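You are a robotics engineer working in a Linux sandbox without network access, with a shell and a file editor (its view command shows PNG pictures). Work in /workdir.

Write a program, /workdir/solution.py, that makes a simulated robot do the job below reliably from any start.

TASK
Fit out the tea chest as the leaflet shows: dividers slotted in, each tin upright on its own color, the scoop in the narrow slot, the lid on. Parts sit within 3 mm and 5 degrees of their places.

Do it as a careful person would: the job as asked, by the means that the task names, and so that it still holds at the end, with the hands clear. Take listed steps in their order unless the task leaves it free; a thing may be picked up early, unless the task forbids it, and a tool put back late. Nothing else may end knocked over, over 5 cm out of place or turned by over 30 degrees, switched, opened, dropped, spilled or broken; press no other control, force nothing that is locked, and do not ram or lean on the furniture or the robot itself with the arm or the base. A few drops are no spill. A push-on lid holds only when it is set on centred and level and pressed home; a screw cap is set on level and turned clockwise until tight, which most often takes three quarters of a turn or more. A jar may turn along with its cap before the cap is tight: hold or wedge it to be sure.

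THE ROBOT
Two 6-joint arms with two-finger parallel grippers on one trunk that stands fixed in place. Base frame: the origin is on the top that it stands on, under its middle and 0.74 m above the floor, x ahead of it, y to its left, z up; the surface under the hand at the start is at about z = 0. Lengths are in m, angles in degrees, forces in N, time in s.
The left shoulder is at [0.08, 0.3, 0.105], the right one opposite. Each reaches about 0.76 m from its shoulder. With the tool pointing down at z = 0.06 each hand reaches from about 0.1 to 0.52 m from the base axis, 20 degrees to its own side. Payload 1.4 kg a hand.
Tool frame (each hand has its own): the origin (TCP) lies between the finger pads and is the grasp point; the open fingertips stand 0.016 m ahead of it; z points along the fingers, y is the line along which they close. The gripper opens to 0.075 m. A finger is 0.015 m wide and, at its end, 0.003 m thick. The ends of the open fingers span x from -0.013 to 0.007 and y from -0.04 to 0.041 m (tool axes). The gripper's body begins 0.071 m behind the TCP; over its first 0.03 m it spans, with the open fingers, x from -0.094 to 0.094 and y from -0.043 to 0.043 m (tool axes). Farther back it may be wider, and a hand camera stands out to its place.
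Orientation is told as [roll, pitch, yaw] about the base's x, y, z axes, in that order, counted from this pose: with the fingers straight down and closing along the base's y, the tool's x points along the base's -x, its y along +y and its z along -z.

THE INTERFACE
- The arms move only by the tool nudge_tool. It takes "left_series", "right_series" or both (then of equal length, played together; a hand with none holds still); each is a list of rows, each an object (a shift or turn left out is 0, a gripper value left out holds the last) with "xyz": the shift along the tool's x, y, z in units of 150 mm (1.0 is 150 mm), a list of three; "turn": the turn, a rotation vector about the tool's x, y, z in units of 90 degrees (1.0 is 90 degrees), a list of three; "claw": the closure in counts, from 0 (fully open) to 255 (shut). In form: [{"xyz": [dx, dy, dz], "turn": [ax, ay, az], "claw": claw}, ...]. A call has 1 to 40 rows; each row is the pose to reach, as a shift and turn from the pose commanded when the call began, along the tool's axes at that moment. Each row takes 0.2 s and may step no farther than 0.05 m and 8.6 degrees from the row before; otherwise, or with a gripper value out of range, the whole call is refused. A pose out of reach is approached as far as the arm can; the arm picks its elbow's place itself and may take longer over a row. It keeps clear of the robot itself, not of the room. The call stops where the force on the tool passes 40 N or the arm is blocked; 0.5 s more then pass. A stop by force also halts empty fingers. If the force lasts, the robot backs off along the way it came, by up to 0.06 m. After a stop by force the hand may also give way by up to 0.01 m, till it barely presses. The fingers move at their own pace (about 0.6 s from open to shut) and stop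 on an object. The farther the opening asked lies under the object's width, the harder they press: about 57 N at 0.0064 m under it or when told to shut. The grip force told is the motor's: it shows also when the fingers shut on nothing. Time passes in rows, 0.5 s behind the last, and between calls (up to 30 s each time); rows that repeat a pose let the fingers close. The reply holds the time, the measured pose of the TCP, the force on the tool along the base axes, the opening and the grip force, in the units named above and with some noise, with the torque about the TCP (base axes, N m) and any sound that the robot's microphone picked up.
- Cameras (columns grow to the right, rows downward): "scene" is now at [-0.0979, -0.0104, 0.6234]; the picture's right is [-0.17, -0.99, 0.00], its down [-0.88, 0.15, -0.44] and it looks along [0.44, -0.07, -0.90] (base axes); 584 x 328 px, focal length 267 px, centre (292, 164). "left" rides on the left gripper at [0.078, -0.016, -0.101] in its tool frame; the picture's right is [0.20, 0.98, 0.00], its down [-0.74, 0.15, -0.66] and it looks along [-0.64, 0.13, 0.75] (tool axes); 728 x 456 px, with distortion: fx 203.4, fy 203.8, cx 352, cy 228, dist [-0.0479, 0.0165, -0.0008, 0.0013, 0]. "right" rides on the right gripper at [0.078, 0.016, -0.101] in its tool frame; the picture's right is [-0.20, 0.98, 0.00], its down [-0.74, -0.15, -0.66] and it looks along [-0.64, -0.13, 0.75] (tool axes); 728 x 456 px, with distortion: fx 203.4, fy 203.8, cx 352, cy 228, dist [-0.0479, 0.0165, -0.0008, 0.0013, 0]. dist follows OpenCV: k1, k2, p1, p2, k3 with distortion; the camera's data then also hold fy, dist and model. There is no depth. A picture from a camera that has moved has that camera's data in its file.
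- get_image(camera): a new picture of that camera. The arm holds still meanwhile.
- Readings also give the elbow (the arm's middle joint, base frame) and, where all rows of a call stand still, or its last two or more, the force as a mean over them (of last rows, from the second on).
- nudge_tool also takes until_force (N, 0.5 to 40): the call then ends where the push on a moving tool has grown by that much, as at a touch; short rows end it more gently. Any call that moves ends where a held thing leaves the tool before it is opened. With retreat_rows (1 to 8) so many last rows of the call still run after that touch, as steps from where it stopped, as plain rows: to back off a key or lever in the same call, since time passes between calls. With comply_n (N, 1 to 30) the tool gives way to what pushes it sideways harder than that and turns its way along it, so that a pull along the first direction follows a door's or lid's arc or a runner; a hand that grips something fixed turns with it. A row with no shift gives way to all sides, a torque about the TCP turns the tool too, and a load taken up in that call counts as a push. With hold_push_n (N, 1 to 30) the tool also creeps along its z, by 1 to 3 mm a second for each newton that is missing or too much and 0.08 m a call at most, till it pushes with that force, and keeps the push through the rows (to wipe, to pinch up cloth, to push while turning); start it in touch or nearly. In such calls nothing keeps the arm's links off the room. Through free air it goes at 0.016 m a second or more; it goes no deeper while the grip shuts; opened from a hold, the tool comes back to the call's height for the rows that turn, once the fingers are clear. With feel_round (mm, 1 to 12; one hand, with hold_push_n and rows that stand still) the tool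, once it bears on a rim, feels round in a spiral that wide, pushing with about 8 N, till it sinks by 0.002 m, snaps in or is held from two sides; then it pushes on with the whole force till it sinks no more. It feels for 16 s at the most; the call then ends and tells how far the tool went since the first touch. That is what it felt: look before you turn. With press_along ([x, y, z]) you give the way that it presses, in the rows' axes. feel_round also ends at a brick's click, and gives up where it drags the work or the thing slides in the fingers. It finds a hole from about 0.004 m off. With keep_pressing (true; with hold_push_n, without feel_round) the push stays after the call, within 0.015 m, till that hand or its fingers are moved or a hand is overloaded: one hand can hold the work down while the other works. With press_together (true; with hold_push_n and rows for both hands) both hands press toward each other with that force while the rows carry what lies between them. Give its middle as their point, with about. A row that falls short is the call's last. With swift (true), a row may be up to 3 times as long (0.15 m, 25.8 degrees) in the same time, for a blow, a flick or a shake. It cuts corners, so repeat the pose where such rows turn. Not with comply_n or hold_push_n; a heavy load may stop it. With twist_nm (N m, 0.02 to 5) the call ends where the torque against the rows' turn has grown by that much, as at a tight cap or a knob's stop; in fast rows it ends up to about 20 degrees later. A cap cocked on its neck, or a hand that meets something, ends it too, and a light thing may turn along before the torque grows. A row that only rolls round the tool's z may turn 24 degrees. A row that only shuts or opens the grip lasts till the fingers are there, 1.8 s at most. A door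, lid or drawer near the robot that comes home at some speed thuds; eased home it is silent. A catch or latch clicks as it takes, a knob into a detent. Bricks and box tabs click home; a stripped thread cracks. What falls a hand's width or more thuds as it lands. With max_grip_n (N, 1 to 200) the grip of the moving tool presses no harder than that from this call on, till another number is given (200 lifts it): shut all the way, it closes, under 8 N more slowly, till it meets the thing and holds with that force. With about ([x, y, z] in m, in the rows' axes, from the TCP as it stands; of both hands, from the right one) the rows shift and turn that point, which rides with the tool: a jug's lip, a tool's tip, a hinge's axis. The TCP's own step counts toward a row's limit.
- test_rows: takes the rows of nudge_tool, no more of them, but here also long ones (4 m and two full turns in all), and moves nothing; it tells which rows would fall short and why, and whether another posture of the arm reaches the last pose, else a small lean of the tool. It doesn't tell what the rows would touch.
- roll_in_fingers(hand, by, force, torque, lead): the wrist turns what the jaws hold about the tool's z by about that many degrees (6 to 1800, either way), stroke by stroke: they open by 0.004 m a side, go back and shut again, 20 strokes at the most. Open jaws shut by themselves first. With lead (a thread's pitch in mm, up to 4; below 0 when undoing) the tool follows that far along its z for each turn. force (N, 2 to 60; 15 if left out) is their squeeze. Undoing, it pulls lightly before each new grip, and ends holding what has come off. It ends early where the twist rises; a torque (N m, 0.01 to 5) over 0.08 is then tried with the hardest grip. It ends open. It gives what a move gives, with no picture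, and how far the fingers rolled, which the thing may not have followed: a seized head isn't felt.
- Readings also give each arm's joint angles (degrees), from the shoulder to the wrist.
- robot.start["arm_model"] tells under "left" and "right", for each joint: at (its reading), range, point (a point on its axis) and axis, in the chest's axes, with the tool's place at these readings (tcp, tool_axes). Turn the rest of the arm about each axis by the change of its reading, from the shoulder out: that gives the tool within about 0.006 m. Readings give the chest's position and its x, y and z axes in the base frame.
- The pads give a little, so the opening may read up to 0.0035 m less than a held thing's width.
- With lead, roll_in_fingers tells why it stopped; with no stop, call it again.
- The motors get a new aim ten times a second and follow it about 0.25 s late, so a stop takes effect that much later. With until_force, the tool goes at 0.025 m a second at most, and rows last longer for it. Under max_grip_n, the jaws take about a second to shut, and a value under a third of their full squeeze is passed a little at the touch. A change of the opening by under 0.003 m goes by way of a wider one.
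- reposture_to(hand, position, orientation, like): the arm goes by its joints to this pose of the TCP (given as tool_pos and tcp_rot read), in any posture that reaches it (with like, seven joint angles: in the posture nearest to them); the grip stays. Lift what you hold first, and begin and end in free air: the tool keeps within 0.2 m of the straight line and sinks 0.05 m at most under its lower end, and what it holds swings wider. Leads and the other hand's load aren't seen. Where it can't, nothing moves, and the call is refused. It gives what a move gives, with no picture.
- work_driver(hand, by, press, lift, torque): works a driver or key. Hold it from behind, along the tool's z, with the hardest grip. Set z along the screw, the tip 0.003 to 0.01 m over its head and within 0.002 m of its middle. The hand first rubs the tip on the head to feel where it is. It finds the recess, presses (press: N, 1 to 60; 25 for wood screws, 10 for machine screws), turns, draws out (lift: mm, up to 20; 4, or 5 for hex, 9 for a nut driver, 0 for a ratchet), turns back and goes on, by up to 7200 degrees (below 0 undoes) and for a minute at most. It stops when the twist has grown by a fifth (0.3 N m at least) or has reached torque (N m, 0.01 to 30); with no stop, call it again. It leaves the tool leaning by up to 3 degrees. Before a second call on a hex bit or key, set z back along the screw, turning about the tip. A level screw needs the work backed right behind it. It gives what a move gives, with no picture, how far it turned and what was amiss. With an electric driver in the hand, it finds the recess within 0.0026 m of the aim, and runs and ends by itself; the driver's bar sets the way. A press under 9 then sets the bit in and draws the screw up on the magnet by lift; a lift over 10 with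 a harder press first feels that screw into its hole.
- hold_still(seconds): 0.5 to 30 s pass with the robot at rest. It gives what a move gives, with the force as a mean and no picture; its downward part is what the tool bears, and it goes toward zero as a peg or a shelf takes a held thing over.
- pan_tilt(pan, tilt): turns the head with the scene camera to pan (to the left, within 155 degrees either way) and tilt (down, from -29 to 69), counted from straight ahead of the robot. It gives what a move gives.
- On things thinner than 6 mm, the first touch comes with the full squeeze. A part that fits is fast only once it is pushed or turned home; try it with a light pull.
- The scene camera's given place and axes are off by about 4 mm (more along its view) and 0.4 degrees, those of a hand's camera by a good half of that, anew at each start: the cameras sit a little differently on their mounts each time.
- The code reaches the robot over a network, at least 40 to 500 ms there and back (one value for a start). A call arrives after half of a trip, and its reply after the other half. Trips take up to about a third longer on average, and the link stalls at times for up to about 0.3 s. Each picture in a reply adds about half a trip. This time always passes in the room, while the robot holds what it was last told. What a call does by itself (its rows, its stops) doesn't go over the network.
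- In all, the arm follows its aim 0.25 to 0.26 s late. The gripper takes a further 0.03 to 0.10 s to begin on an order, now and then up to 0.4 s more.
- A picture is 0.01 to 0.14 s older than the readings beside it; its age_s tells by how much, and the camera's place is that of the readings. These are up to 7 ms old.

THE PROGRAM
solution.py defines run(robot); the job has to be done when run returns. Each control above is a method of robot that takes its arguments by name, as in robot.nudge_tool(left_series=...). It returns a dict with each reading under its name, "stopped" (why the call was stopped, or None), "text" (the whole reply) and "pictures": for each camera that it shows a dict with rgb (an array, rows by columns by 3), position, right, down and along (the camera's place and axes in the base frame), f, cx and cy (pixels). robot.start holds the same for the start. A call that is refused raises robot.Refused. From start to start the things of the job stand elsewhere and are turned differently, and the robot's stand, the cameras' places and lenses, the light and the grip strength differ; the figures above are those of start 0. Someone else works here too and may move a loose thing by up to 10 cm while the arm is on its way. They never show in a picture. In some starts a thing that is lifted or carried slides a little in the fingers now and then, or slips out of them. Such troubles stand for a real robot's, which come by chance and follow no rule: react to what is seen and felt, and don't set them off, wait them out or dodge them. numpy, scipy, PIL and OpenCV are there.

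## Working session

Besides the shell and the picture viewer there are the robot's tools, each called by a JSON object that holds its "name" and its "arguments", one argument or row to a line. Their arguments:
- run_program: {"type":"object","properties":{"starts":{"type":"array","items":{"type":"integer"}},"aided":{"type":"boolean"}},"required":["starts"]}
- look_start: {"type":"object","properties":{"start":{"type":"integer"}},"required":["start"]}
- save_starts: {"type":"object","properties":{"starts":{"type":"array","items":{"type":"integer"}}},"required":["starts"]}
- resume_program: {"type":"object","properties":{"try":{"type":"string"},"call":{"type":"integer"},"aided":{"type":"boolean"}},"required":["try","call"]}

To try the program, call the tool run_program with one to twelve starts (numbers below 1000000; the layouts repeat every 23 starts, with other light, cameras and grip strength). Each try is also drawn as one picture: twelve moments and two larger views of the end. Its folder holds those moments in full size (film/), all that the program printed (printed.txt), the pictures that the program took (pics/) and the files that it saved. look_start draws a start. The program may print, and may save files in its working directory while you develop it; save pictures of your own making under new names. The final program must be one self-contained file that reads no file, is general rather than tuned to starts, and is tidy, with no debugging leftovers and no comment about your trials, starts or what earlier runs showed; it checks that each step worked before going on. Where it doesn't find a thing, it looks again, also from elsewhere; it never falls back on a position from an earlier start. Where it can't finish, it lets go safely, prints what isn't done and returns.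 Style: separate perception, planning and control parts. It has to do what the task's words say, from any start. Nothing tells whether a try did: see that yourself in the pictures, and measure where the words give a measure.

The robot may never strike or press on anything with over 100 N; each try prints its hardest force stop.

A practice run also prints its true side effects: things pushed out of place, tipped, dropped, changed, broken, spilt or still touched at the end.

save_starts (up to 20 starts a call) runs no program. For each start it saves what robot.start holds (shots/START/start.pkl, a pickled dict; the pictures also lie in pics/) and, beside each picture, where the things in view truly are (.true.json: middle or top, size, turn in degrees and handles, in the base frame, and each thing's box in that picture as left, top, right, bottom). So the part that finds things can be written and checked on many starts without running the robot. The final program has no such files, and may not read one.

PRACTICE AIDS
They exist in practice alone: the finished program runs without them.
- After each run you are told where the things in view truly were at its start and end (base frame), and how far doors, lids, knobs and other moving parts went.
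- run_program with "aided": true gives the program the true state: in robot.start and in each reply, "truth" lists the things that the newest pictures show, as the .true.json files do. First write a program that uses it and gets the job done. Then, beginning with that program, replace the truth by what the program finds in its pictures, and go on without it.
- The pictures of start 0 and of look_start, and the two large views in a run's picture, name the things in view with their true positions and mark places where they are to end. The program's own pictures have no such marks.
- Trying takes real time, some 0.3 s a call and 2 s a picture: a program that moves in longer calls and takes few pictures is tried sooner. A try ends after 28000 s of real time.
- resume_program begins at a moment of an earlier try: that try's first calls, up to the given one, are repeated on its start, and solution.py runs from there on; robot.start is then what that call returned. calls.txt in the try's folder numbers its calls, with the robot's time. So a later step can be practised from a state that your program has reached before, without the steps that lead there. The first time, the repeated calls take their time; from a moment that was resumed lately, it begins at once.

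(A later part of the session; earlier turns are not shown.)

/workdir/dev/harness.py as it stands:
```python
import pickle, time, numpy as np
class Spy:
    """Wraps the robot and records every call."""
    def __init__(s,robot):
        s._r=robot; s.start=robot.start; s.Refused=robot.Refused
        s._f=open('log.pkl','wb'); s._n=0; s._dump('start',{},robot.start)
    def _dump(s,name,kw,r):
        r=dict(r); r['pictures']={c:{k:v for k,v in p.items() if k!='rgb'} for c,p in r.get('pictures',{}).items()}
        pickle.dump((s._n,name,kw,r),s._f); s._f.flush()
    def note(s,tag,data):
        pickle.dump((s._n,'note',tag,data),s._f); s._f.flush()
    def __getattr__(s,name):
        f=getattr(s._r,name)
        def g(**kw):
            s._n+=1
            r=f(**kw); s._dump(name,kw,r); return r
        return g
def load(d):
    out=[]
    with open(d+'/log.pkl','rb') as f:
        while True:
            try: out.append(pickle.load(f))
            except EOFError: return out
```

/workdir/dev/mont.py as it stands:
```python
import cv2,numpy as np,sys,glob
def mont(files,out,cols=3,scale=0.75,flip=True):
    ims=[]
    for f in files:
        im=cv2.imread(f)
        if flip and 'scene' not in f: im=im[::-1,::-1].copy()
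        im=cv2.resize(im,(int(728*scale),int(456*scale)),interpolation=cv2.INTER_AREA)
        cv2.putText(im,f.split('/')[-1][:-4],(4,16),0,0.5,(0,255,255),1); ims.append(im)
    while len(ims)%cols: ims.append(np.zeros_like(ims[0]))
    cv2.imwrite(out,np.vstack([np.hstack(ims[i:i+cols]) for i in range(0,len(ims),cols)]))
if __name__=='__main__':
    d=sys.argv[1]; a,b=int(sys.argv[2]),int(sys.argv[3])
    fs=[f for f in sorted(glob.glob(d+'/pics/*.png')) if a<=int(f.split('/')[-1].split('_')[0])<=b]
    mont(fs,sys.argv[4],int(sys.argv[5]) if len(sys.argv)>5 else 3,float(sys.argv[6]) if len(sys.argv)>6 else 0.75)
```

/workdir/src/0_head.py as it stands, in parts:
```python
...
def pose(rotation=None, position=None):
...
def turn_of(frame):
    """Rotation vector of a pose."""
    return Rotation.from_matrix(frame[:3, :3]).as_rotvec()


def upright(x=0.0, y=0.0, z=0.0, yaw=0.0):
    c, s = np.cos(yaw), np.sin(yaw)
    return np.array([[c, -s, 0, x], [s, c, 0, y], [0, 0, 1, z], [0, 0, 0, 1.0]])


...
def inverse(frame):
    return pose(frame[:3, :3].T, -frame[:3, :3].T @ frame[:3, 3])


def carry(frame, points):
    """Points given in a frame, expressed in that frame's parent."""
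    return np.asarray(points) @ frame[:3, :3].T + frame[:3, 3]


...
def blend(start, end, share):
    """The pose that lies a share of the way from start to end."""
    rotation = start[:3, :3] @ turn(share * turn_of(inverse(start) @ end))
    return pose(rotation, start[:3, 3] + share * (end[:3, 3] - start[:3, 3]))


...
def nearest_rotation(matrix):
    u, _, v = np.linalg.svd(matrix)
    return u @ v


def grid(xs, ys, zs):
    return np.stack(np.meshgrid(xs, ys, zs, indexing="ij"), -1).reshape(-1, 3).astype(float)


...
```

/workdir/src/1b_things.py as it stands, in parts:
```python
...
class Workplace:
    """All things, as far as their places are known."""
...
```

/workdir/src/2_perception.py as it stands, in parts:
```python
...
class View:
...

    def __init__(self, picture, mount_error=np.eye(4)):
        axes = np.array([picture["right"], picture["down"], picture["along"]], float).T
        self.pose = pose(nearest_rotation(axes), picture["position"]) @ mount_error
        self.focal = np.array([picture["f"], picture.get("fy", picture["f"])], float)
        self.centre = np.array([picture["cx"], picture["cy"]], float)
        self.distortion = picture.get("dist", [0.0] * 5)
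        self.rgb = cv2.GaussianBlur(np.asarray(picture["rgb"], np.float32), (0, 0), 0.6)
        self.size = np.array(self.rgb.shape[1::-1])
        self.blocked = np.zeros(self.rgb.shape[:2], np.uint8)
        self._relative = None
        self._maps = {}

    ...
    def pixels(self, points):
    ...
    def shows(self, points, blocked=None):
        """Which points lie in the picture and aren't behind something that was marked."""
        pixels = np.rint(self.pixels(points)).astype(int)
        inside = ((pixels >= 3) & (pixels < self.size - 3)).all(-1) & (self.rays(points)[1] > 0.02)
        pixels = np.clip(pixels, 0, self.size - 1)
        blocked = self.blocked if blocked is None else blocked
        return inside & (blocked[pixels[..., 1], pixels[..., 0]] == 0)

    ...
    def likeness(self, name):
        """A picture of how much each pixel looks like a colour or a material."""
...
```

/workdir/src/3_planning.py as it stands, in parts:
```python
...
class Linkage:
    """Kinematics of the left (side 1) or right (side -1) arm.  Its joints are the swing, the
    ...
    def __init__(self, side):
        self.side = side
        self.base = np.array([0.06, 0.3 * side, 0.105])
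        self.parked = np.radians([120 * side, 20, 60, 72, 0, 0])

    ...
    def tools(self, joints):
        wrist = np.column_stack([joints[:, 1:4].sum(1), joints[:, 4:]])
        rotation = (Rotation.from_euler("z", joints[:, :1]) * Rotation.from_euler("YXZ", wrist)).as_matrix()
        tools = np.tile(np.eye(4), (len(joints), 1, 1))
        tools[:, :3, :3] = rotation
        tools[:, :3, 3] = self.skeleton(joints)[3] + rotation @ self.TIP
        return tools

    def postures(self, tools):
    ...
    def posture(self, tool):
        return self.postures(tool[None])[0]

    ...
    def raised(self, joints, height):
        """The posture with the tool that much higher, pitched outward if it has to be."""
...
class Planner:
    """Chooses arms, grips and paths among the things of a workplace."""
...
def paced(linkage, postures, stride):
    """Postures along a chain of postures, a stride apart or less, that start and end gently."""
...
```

```bash
cd /workdir && cat > src/4_control.py <<'EOF'

# ======================================================================================
# Control
# ======================================================================================


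class Setback(Exception):
    """A step didn't go as it should."""


class Arm:
    """Moves one arm.  Its readings are corrected by joint offsets, which the pictures of level
    things reveal; its aim runs ahead of the readings by a lag, which friction causes."""

    FRICTION = np.radians([0.18, 0.5, 0.5, 0.5, 0.45, 0.6])
    SLACK = np.radians([0.9, 1.2, 1.0, 1.6, 1.6, 2.2])
    OPEN = 0.075

    def __init__(self, robot, side):
        self.robot, self.side, self.name = robot, side, "left" if side > 0 else "right"
        self.linkage = Linkage(side)
        self.offsets, self.lag = np.zeros(6), np.zeros(6)
        self.doubt = np.diag(np.radians([1, 1, 1, 2, 2, 2]) ** 2)
        self.heading = np.ones(6)
        self.part = self.held = None      # what it holds, and that part's pose in the tool frame
        self.note(robot.start)
        self.aim, self.aim_known = self.reading, False

    @property
    def joints(self):
        return self.reading + self.offsets

    @property
    def tool(self):
        return self.linkage.tool(self.joints)

    def note(self, reply):
        rotation = Rotation.from_euler("xyz", reply[self.name + "_tcp_rot"], degrees=True).as_matrix()
        self.reading = self.linkage.posture(pose(rotation @ TOOL_DOWN, reply[self.name + "_tool_pos"]))
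        self.width = reply[self.name + "_width"]

    def learn_level(self, frame, errors):
        """Refines the offsets from the pose at which a thing that stands on the table was seen.
        The errors are those of its height and its lean.  Gives the corrected pose."""
        in_tool = inverse(self.tool) @ frame

        def misfit(joints):
            seen = self.linkage.tool(joints) @ in_tool
            return np.r_[seen[2, 3], seen[:2, 2]]

        now = misfit(self.joints)
        slopes = np.array([misfit(self.joints + 1e-4 * unit) - now for unit in np.eye(6)]).T / 1e-4
        self.doubt += np.diag(np.radians([0, 0.1, 0.1, 0.2, 0.2, 0.1]) ** 2)
        noise = np.diag(np.square([errors[0], errors[1], errors[1]]))
        gain = self.doubt @ slopes.T @ np.linalg.inv(slopes @ self.doubt @ slopes.T + noise)
        self.offsets = self.offsets - gain @ now
        self.doubt -= gain @ slopes @ self.doubt
        return self.tool @ in_tool

    def regain_aim(self):
        """Gives the arm an aim in absolute terms, from which its later steps count."""
        joints = self.linkage.raised(self.reading, 0.01)
        tool = self.linkage.tool(joints)
        angles = Rotation.from_matrix(tool[:3, :3] @ TOOL_DOWN).as_euler("xyz", degrees=True)
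        try:
            self.note(self.robot.reposture_to(hand=self.name, position=tool[:3, 3].tolist(),
                                              orientation=angles.tolist()))
            self.aim = joints
        except self.robot.Refused:
            self.aim = self.reading
        self.aim_known = True

    def send(self, aims, opening=None, **options):
        """Runs through aims for the joints, one a row."""
        for first in range(0, len(aims), 40):
            chunk = np.asarray(aims[first:first + 40])
            steps = inverse(self.linkage.tool(self.aim)) @ self.linkage.tools(chunk)
            rows = [{"xyz": (step[:3, 3] / 0.15).tolist(), "turn": (turn_of(step) / (90 * DEG)).tolist()}
                    for step in steps]
            if opening is not None:
                rows[0]["claw"] = int(np.clip(round(255 * (1 - opening / self.OPEN)), 0, 255))
            reply = self.robot.nudge_tool(**{self.name + "_series": rows}, **options)
            self.note(reply)
            self.aim = chunk[-1]
            if reply["stopped"] or "out of reach" in reply["text"]:
                self.aim, self.aim_known = self.reading, False
                raise Setback(f"the {self.name} arm was stopped: {reply['stopped'] or 'out of reach'}")
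        if self.part is not None and self.width < self.part.width - 0.004:
            raise Setback(f"the {self.part.name} slipped out")

    def aim_for(self, joints):
        return joints - self.offsets + self.lag

    def set_fingers(self, opening):
        self.send([self.aim] * 2, opening)

    def follow(self, path, opening=None):
        """Goes along postures in free air, and closes in on the last."""
        goal = self.linkage.tool(path[-1])
        self.heading = np.sign(path[-1] - self.linkage.raised(path[-1], 0.012))
        self.heading[[0, 4, 5]] = 1, 1, 1
        self.lag = self.heading * self.FRICTION
        self.close_in(goal, [self.aim_for(joints) for joints in path[1:-1]], opening)

    def close_in(self, goal, lead=(), opening=None):
        """Comes down to a pose with each joint from the same side as before, so that friction
        and play leave the same error each time, and that error is allowed for."""
        joints = self.linkage.posture(goal)
        aim = self.aim_for(joints)
        rise = np.abs(self.linkage.raised(joints, 0.008) - joints)
        back = -self.heading * np.maximum(rise, self.SLACK)
        rows = paced(self.linkage, [self.aim, *[row + back for row in lead], aim + back],
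                     0.03 if self.part else 0.042)[1:]
        self.send([*rows, *[aim + share * back for share in (1, 0.5, 0.2, 0, 0, 0)]], opening)
        self.lag = self.aim - self.reading

    def glide(self, goal, stride=0.008, opening=None):
        """Goes straight to a pose; joints that turn back are helped over their friction."""
        start = self.linkage.tool(self.aim + self.offsets - self.lag)
        joints = self.linkage.postures(np.array([blend(start, goal, share) for share in np.linspace(0, 1, 9)]))
        joints = paced(self.linkage, joints, stride)
        aims = []
        for before, after in zip(joints, joints[1:]):
            turning = (after - before) * self.heading < -0.04 * DEG
            self.heading = np.where(turning, -self.heading, self.heading)
            self.lag = self.lag + 2 * turning * self.heading * self.FRICTION
            aims.append(self.aim_for(after))
        self.send(aims + aims[-1:], opening)
EOF
python - <<'EOF'
p='/workdir/src/2_perception.py'; s=open(p).read()
s=s.replace('''    def __init__(self, picture, mount_error=np.eye(4)):
        axes = np.array([picture["right"], picture["down"], picture["along"]], float).T
        self.pose = pose(nearest_rotation(axes), picture["position"]) @ mount_error
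''','''    def __init__(self, picture):
        axes = np.array([picture["right"], picture["down"], picture["along"]], float).T
        self.pose = pose(nearest_rotation(axes), picture["position"])
''')
s+='''

def scan(view, pattern, area, step, yaws, count=3, blocked=None):
    """Slides a pattern over an area of the table (least and greatest x and y).  A pattern lists
    likenesses, each with a weight and the spots where it's expected.  Gives the best scores
    with their poses."""
    pad = int(max(np.hypot(*points.T[:2]).max() for _, _, points in pattern) / step) + 2
    xs, ys = (np.arange(low - pad * step, high + (pad + 0.5) * step, step) for low, high in area)
    sights, layers = {}, []
    for name, weight, points in pattern:
        levels = np.round(points[:, 2] / 0.002) * 0.002
        for z in np.unique(levels):
            if z not in sights:
                plane = grid(xs, ys, [z]).reshape(len(xs), len(ys), 3)
                sights[z] = view.pixels(plane).astype(np.float32), view.shows(plane, blocked)
            layer = np.where(sights[z][1], cv2.remap(view.likeness(name), sights[z][0], None, cv2.INTER_LINEAR),
                             np.float32(0.3))
            layers.append((layer * np.float32(weight / len(points)), points[levels == z]))
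    rows, columns = len(xs) - 2 * pad, len(ys) - 2 * pad
    scores = np.zeros((len(yaws), rows, columns), np.float32)
    for score, yaw in zip(scores, yaws):
        for layer, points in layers:
            for i, j in np.rint(carry(upright(yaw=yaw), points)[:, :2] / step).astype(int) + pad:
                score += layer[i:i + rows, j:j + columns]
    peaks, near = [], int(0.012 / step) + 1
    for _ in range(count):
        k, i, j = np.unravel_index(scores.argmax(), scores.shape)
        peaks.append((float(scores[k, i, j]), upright(xs[i + pad], ys[j + pad], 0, yaws[k])))
        alike = np.cos(np.asarray(yaws) - yaws[k]) > np.cos(25 * DEG)
        scores[alike, max(i - near, 0):i + near, max(j - near, 0):j + near] = -np.inf
    return peaks
'''
open(p,'w').write(s)
EOF
cat > solution.py <<'EOF'
import sys; sys.path.insert(0,'/workdir/dev')
from lib import *
from harness import Spy
def run(robot):
    robot=Spy(robot); w=Workplace(); pl=Planner(w)
    arms=[Arm(robot,s) for s in (1,-1)]
    for a in arms:
        a.regain_aim()
        path=paced(a.linkage,[a.joints,a.linkage.raised(a.joints,0.09),a.linkage.parked],0.012)
        a.follow(path); print(a.name,np.degrees(a.lag),a.tool[:3,3])
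    for pan,tilt in ((0,60),(40,60),(-40,60)):
        robot.pan_tilt(pan=pan,tilt=tilt); robot.get_image(camera='scene')
    for a in arms: robot.get_image(camera=a.name)
EOF
```

```text
(no output)
```

{"name": "run_program", "arguments": {
  "starts": [0,1],
  "aided": true
}}

```text
start 0: the program ran to its end; ended at 23 s after 12 calls; force stops 0; side effects: none; picture: runs/008_start0/film.png
truly, at the start (base frame, m): tea chest middle [0.235, -0.176, 0.023], turned 91.0 degrees; long divider middle [0.226, -0.417, 0.027], turned -87.0 degrees; short divider middle [0.19, -0.419, 0.027], turned -87.0 degrees; short divider middle [0.154, -0.421, 0.027], turned -87.0 degrees; red tea tin middle [0.317, -0.002, 0.03], turned -50.0 degrees; green tea tin middle [0.071, 0.092, 0.03], turned -37.0 degrees; blue tea tin middle [0.302, 0.17, 0.03], turned -17.0 degrees; yellow tea tin middle [0.427, 0.166, 0.03], turned 22.0 degrees; purple tea tin middle [0.067, -0.091, 0.03], turned 161.0 degrees; black tea tin middle [0.403, -0.082, 0.03], turned 121.0 degrees; tea scoop middle [0.215, 0.107, 0.009], turned 108.0 degrees; tea chest lid middle [0.37, -0.385, 0.032], turned -90.0 degrees; large tier middle [0.37, 0.37, 0.017], turned -90.0 degrees; small tier middle [0.205, 0.36, 0.017], turned -90.0 degrees; leaflet middle [0.569, -0.13, 0.133], turned -90.0 degrees; medium tier middle [0.39, 0.535, 0.017], turned -90.0 degrees
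truly, at the end (base frame, m): tea chest middle [0.235, -0.176, 0.023], turned 91.0 degrees; long divider middle [0.226, -0.417, 0.027], turned -87.0 degrees; short divider middle [0.19, -0.419, 0.027], turned -87.0 degrees; short divider middle [0.154, -0.421, 0.027], turned -87.0 degrees; red tea tin middle [0.317, -0.002, 0.03], turned -50.0 degrees; green tea tin middle [0.071, 0.092, 0.03], turned -37.0 degrees; blue tea tin middle [0.302, 0.17, 0.03], turned -17.0 degrees; yellow tea tin middle [0.427, 0.166, 0.03], turned 22.0 degrees; purple tea tin middle [0.067, -0.091, 0.03], turned 161.0 degrees; black tea tin middle [0.403, -0.082, 0.03], turned 121.0 degrees; tea scoop middle [0.215, 0.107, 0.009], turned 108.0 degrees; tea chest lid middle [0.37, -0.385, 0.032], turned -90.0 degrees
left [ 0.095 -0.424  0.467 -0.843  0.564  0.436] [-0.148  0.658  0.222]
right [ 0.024  0.045 -0.388 -0.357  0.271  0.639] [-0.146 -0.658  0.221]

start 1: the program ran to its end; ended at 23 s after 12 calls; force stops 0; side effects: none; picture: runs/008_start1/film.png
truly, at the start (base frame, m): tea chest middle [0.378, 0.193, 0.023], turned -163.0 degrees; long divider middle [0.2, -0.03, 0.027], turned -83.0 degrees; short divider middle [0.164, -0.035, 0.027], turned -83.0 degrees; short divider middle [0.128, -0.039, 0.027], turned -83.0 degrees; red tea tin middle [0.193, 0.261, 0.03], turned -175.0 degrees; green tea tin middle [0.379, 0.578, 0.03], turned 77.0 degrees; blue tea tin middle [0.342, 0.44, 0.03], turned -100.0 degrees; yellow tea tin middle [0.599, 0.603, 0.03], turned -95.0 degrees; purple tea tin middle [0.218, 0.432, 0.03], turned -173.0 degrees; black tea tin middle [0.439, 0.371, 0.03], turned 112.0 degrees; tea scoop middle [0.134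, 0.517, 0.009], turned 4.0 degrees; tea chest lid middle [0.491, -0.091, 0.032], turned -90.0 degrees; candelabra arm middle [0.349, -0.416, 0.051], turned 0.0 degrees; candelabra arm middle [0.349, -0.463, 0.051], turned 0.0 degrees; small tier middle [0.255, 0.71, 0.017], turned -90.0 degrees; candelabra arm middle [0.349, -0.51, 0.051], turned 0.0 degrees
truly, at the end (base frame, m): tea chest middle [0.378, 0.193, 0.023], turned -163.0 degrees; long divider middle [0.2, -0.03, 0.027], turned -83.0 degrees; short divider middle [0.164, -0.035, 0.027], turned -83.0 degrees; short divider middle [0.128, -0.039, 0.027], turned -83.0 degrees; red tea tin middle [0.193, 0.261, 0.03], turned -175.0 degrees; black tea tin middle [0.439, 0.371, 0.03], turned 112.0 degrees; tea chest lid middle [0.491, -0.091, 0.032], turned -90.0 degrees
left [-0.175 -0.007 -0.199 -0.395  0.231  0.375] [-0.148  0.657  0.222]
right [ 0.237 -0.27   0.086 -0.716  0.776  0.65 ] [-0.146 -0.658  0.221]
```

```bash
cd /workdir && python - <<'EOF'
import sys,glob; sys.path.insert(0,'dev')
from mont import *
fs=[]
for d in ('runs/008_start0','runs/008_start1'):
    fs+=[f for f in sorted(glob.glob(d+'/pics/*.png')) if '/000_' not in f]
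fs.insert(5,fs[0])
mont(fs,'view/a.png',3,0.85)
EOF
```

```text
(no output)
```

View /workdir/view/a.png

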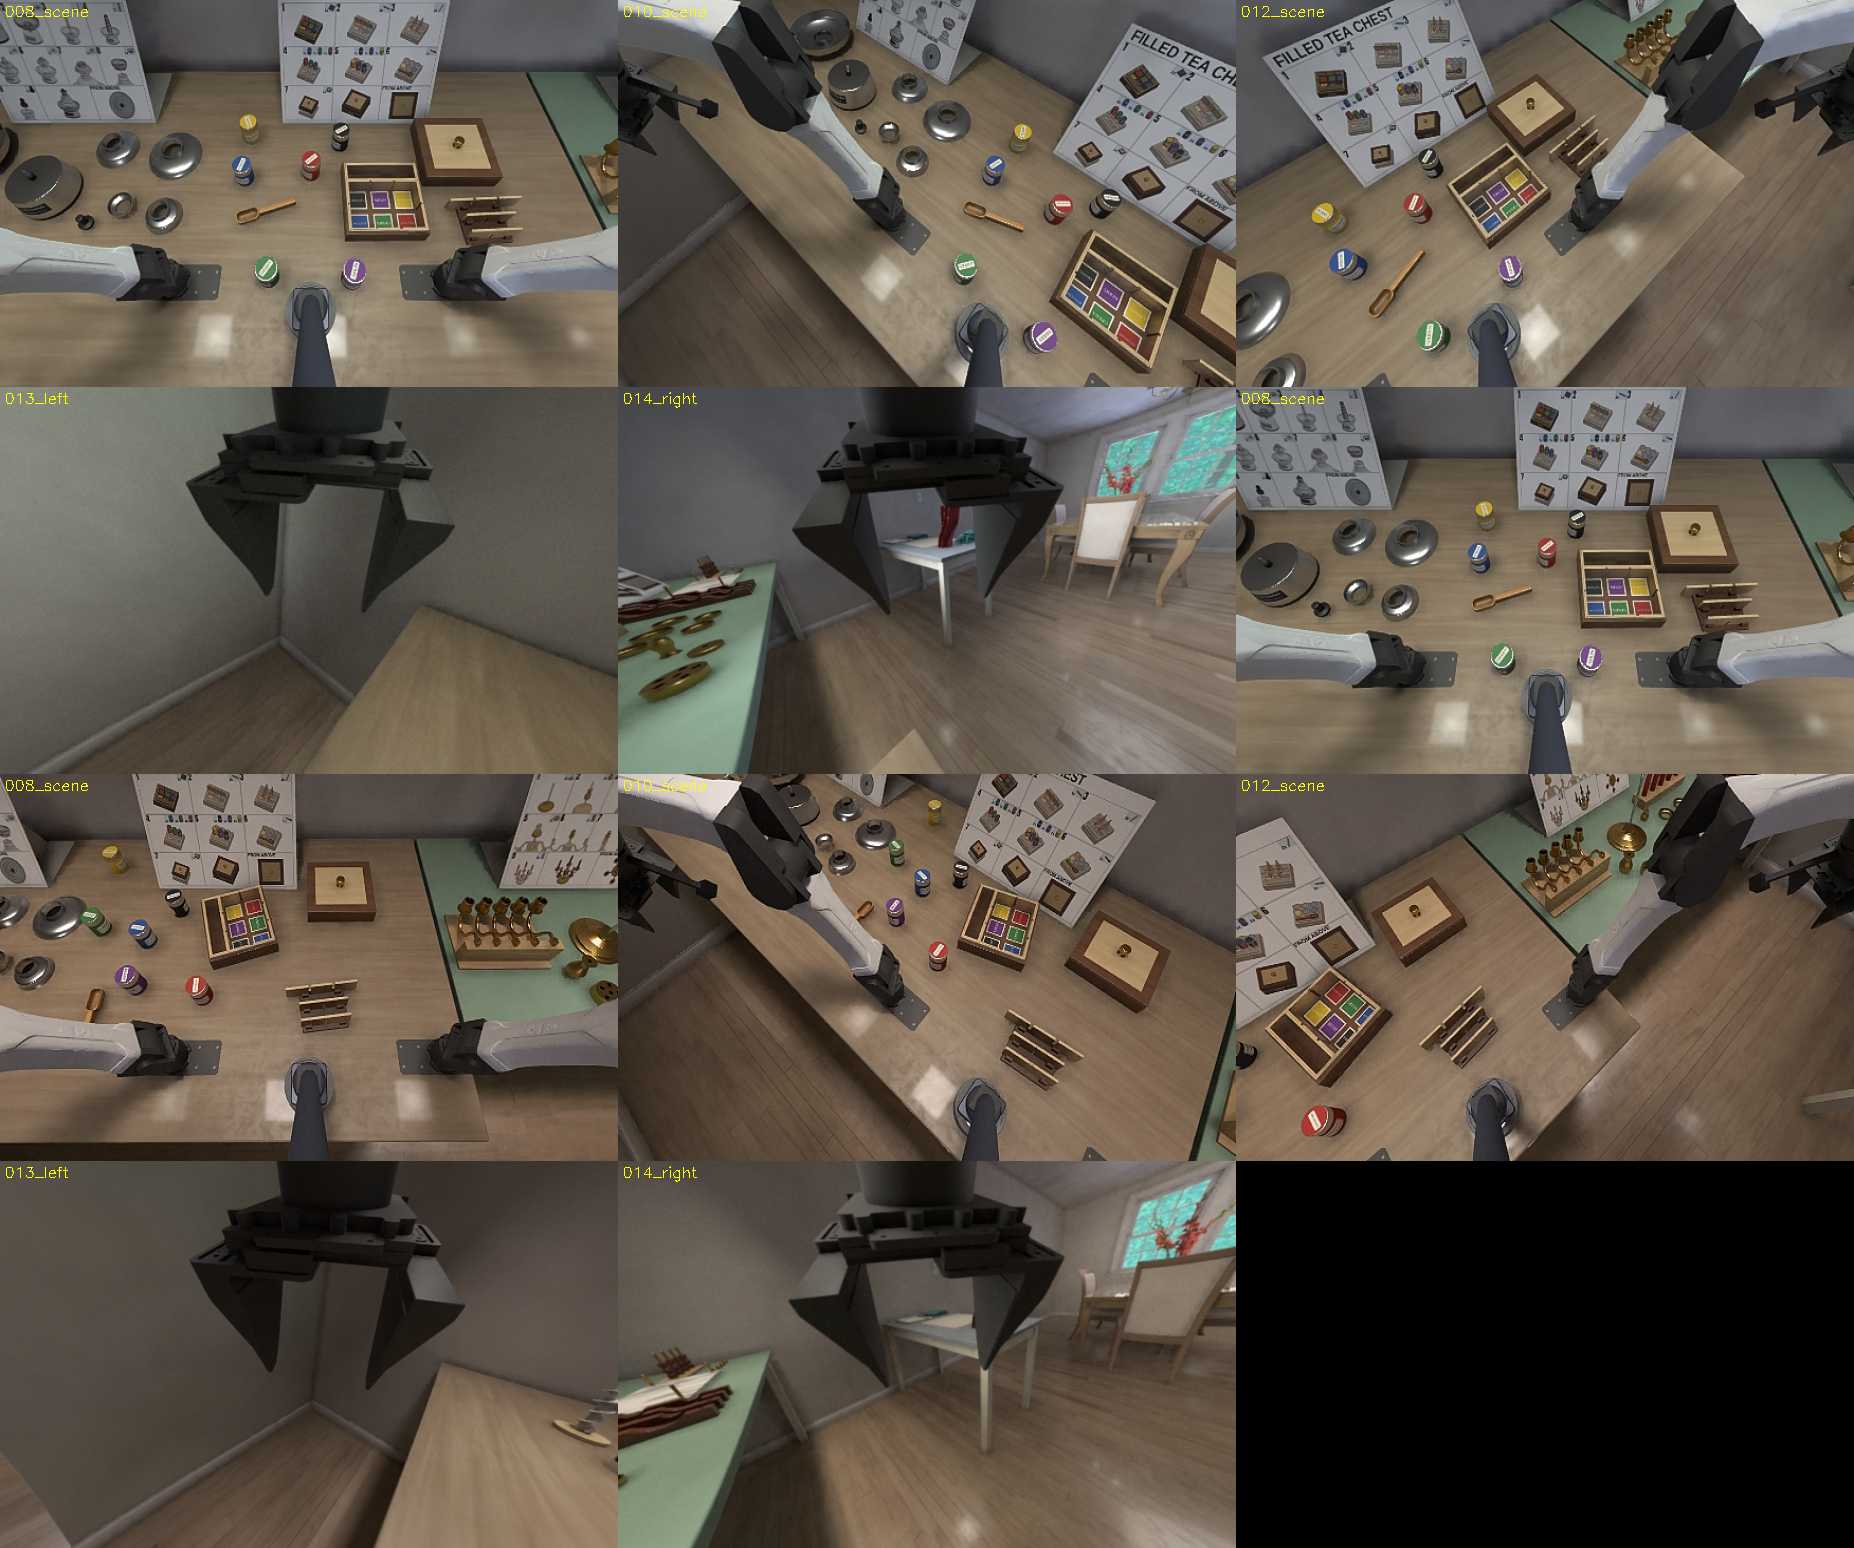

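```bash
cd /workdir && sed -i 's/np.radians(\[120 \* side, 20, 60, 72, 0, 0\])/np.radians([128 * side, 24, 54, 72, 0, 0])/' src/3_planning.py && python - <<'EOF'
s=open('solution.py').read()
s=s.replace("((0,60),(40,60),(-40,60))","((0,57),(25,57),(-25,57))").replace("    for a in arms: robot.get_image(camera=a.name)\n","").replace("; print(a.name,np.degrees(a.lag),a.tool[:3,3])","")
open('solution.py','w').write(s)
EOF
```

```text
(no output)
```

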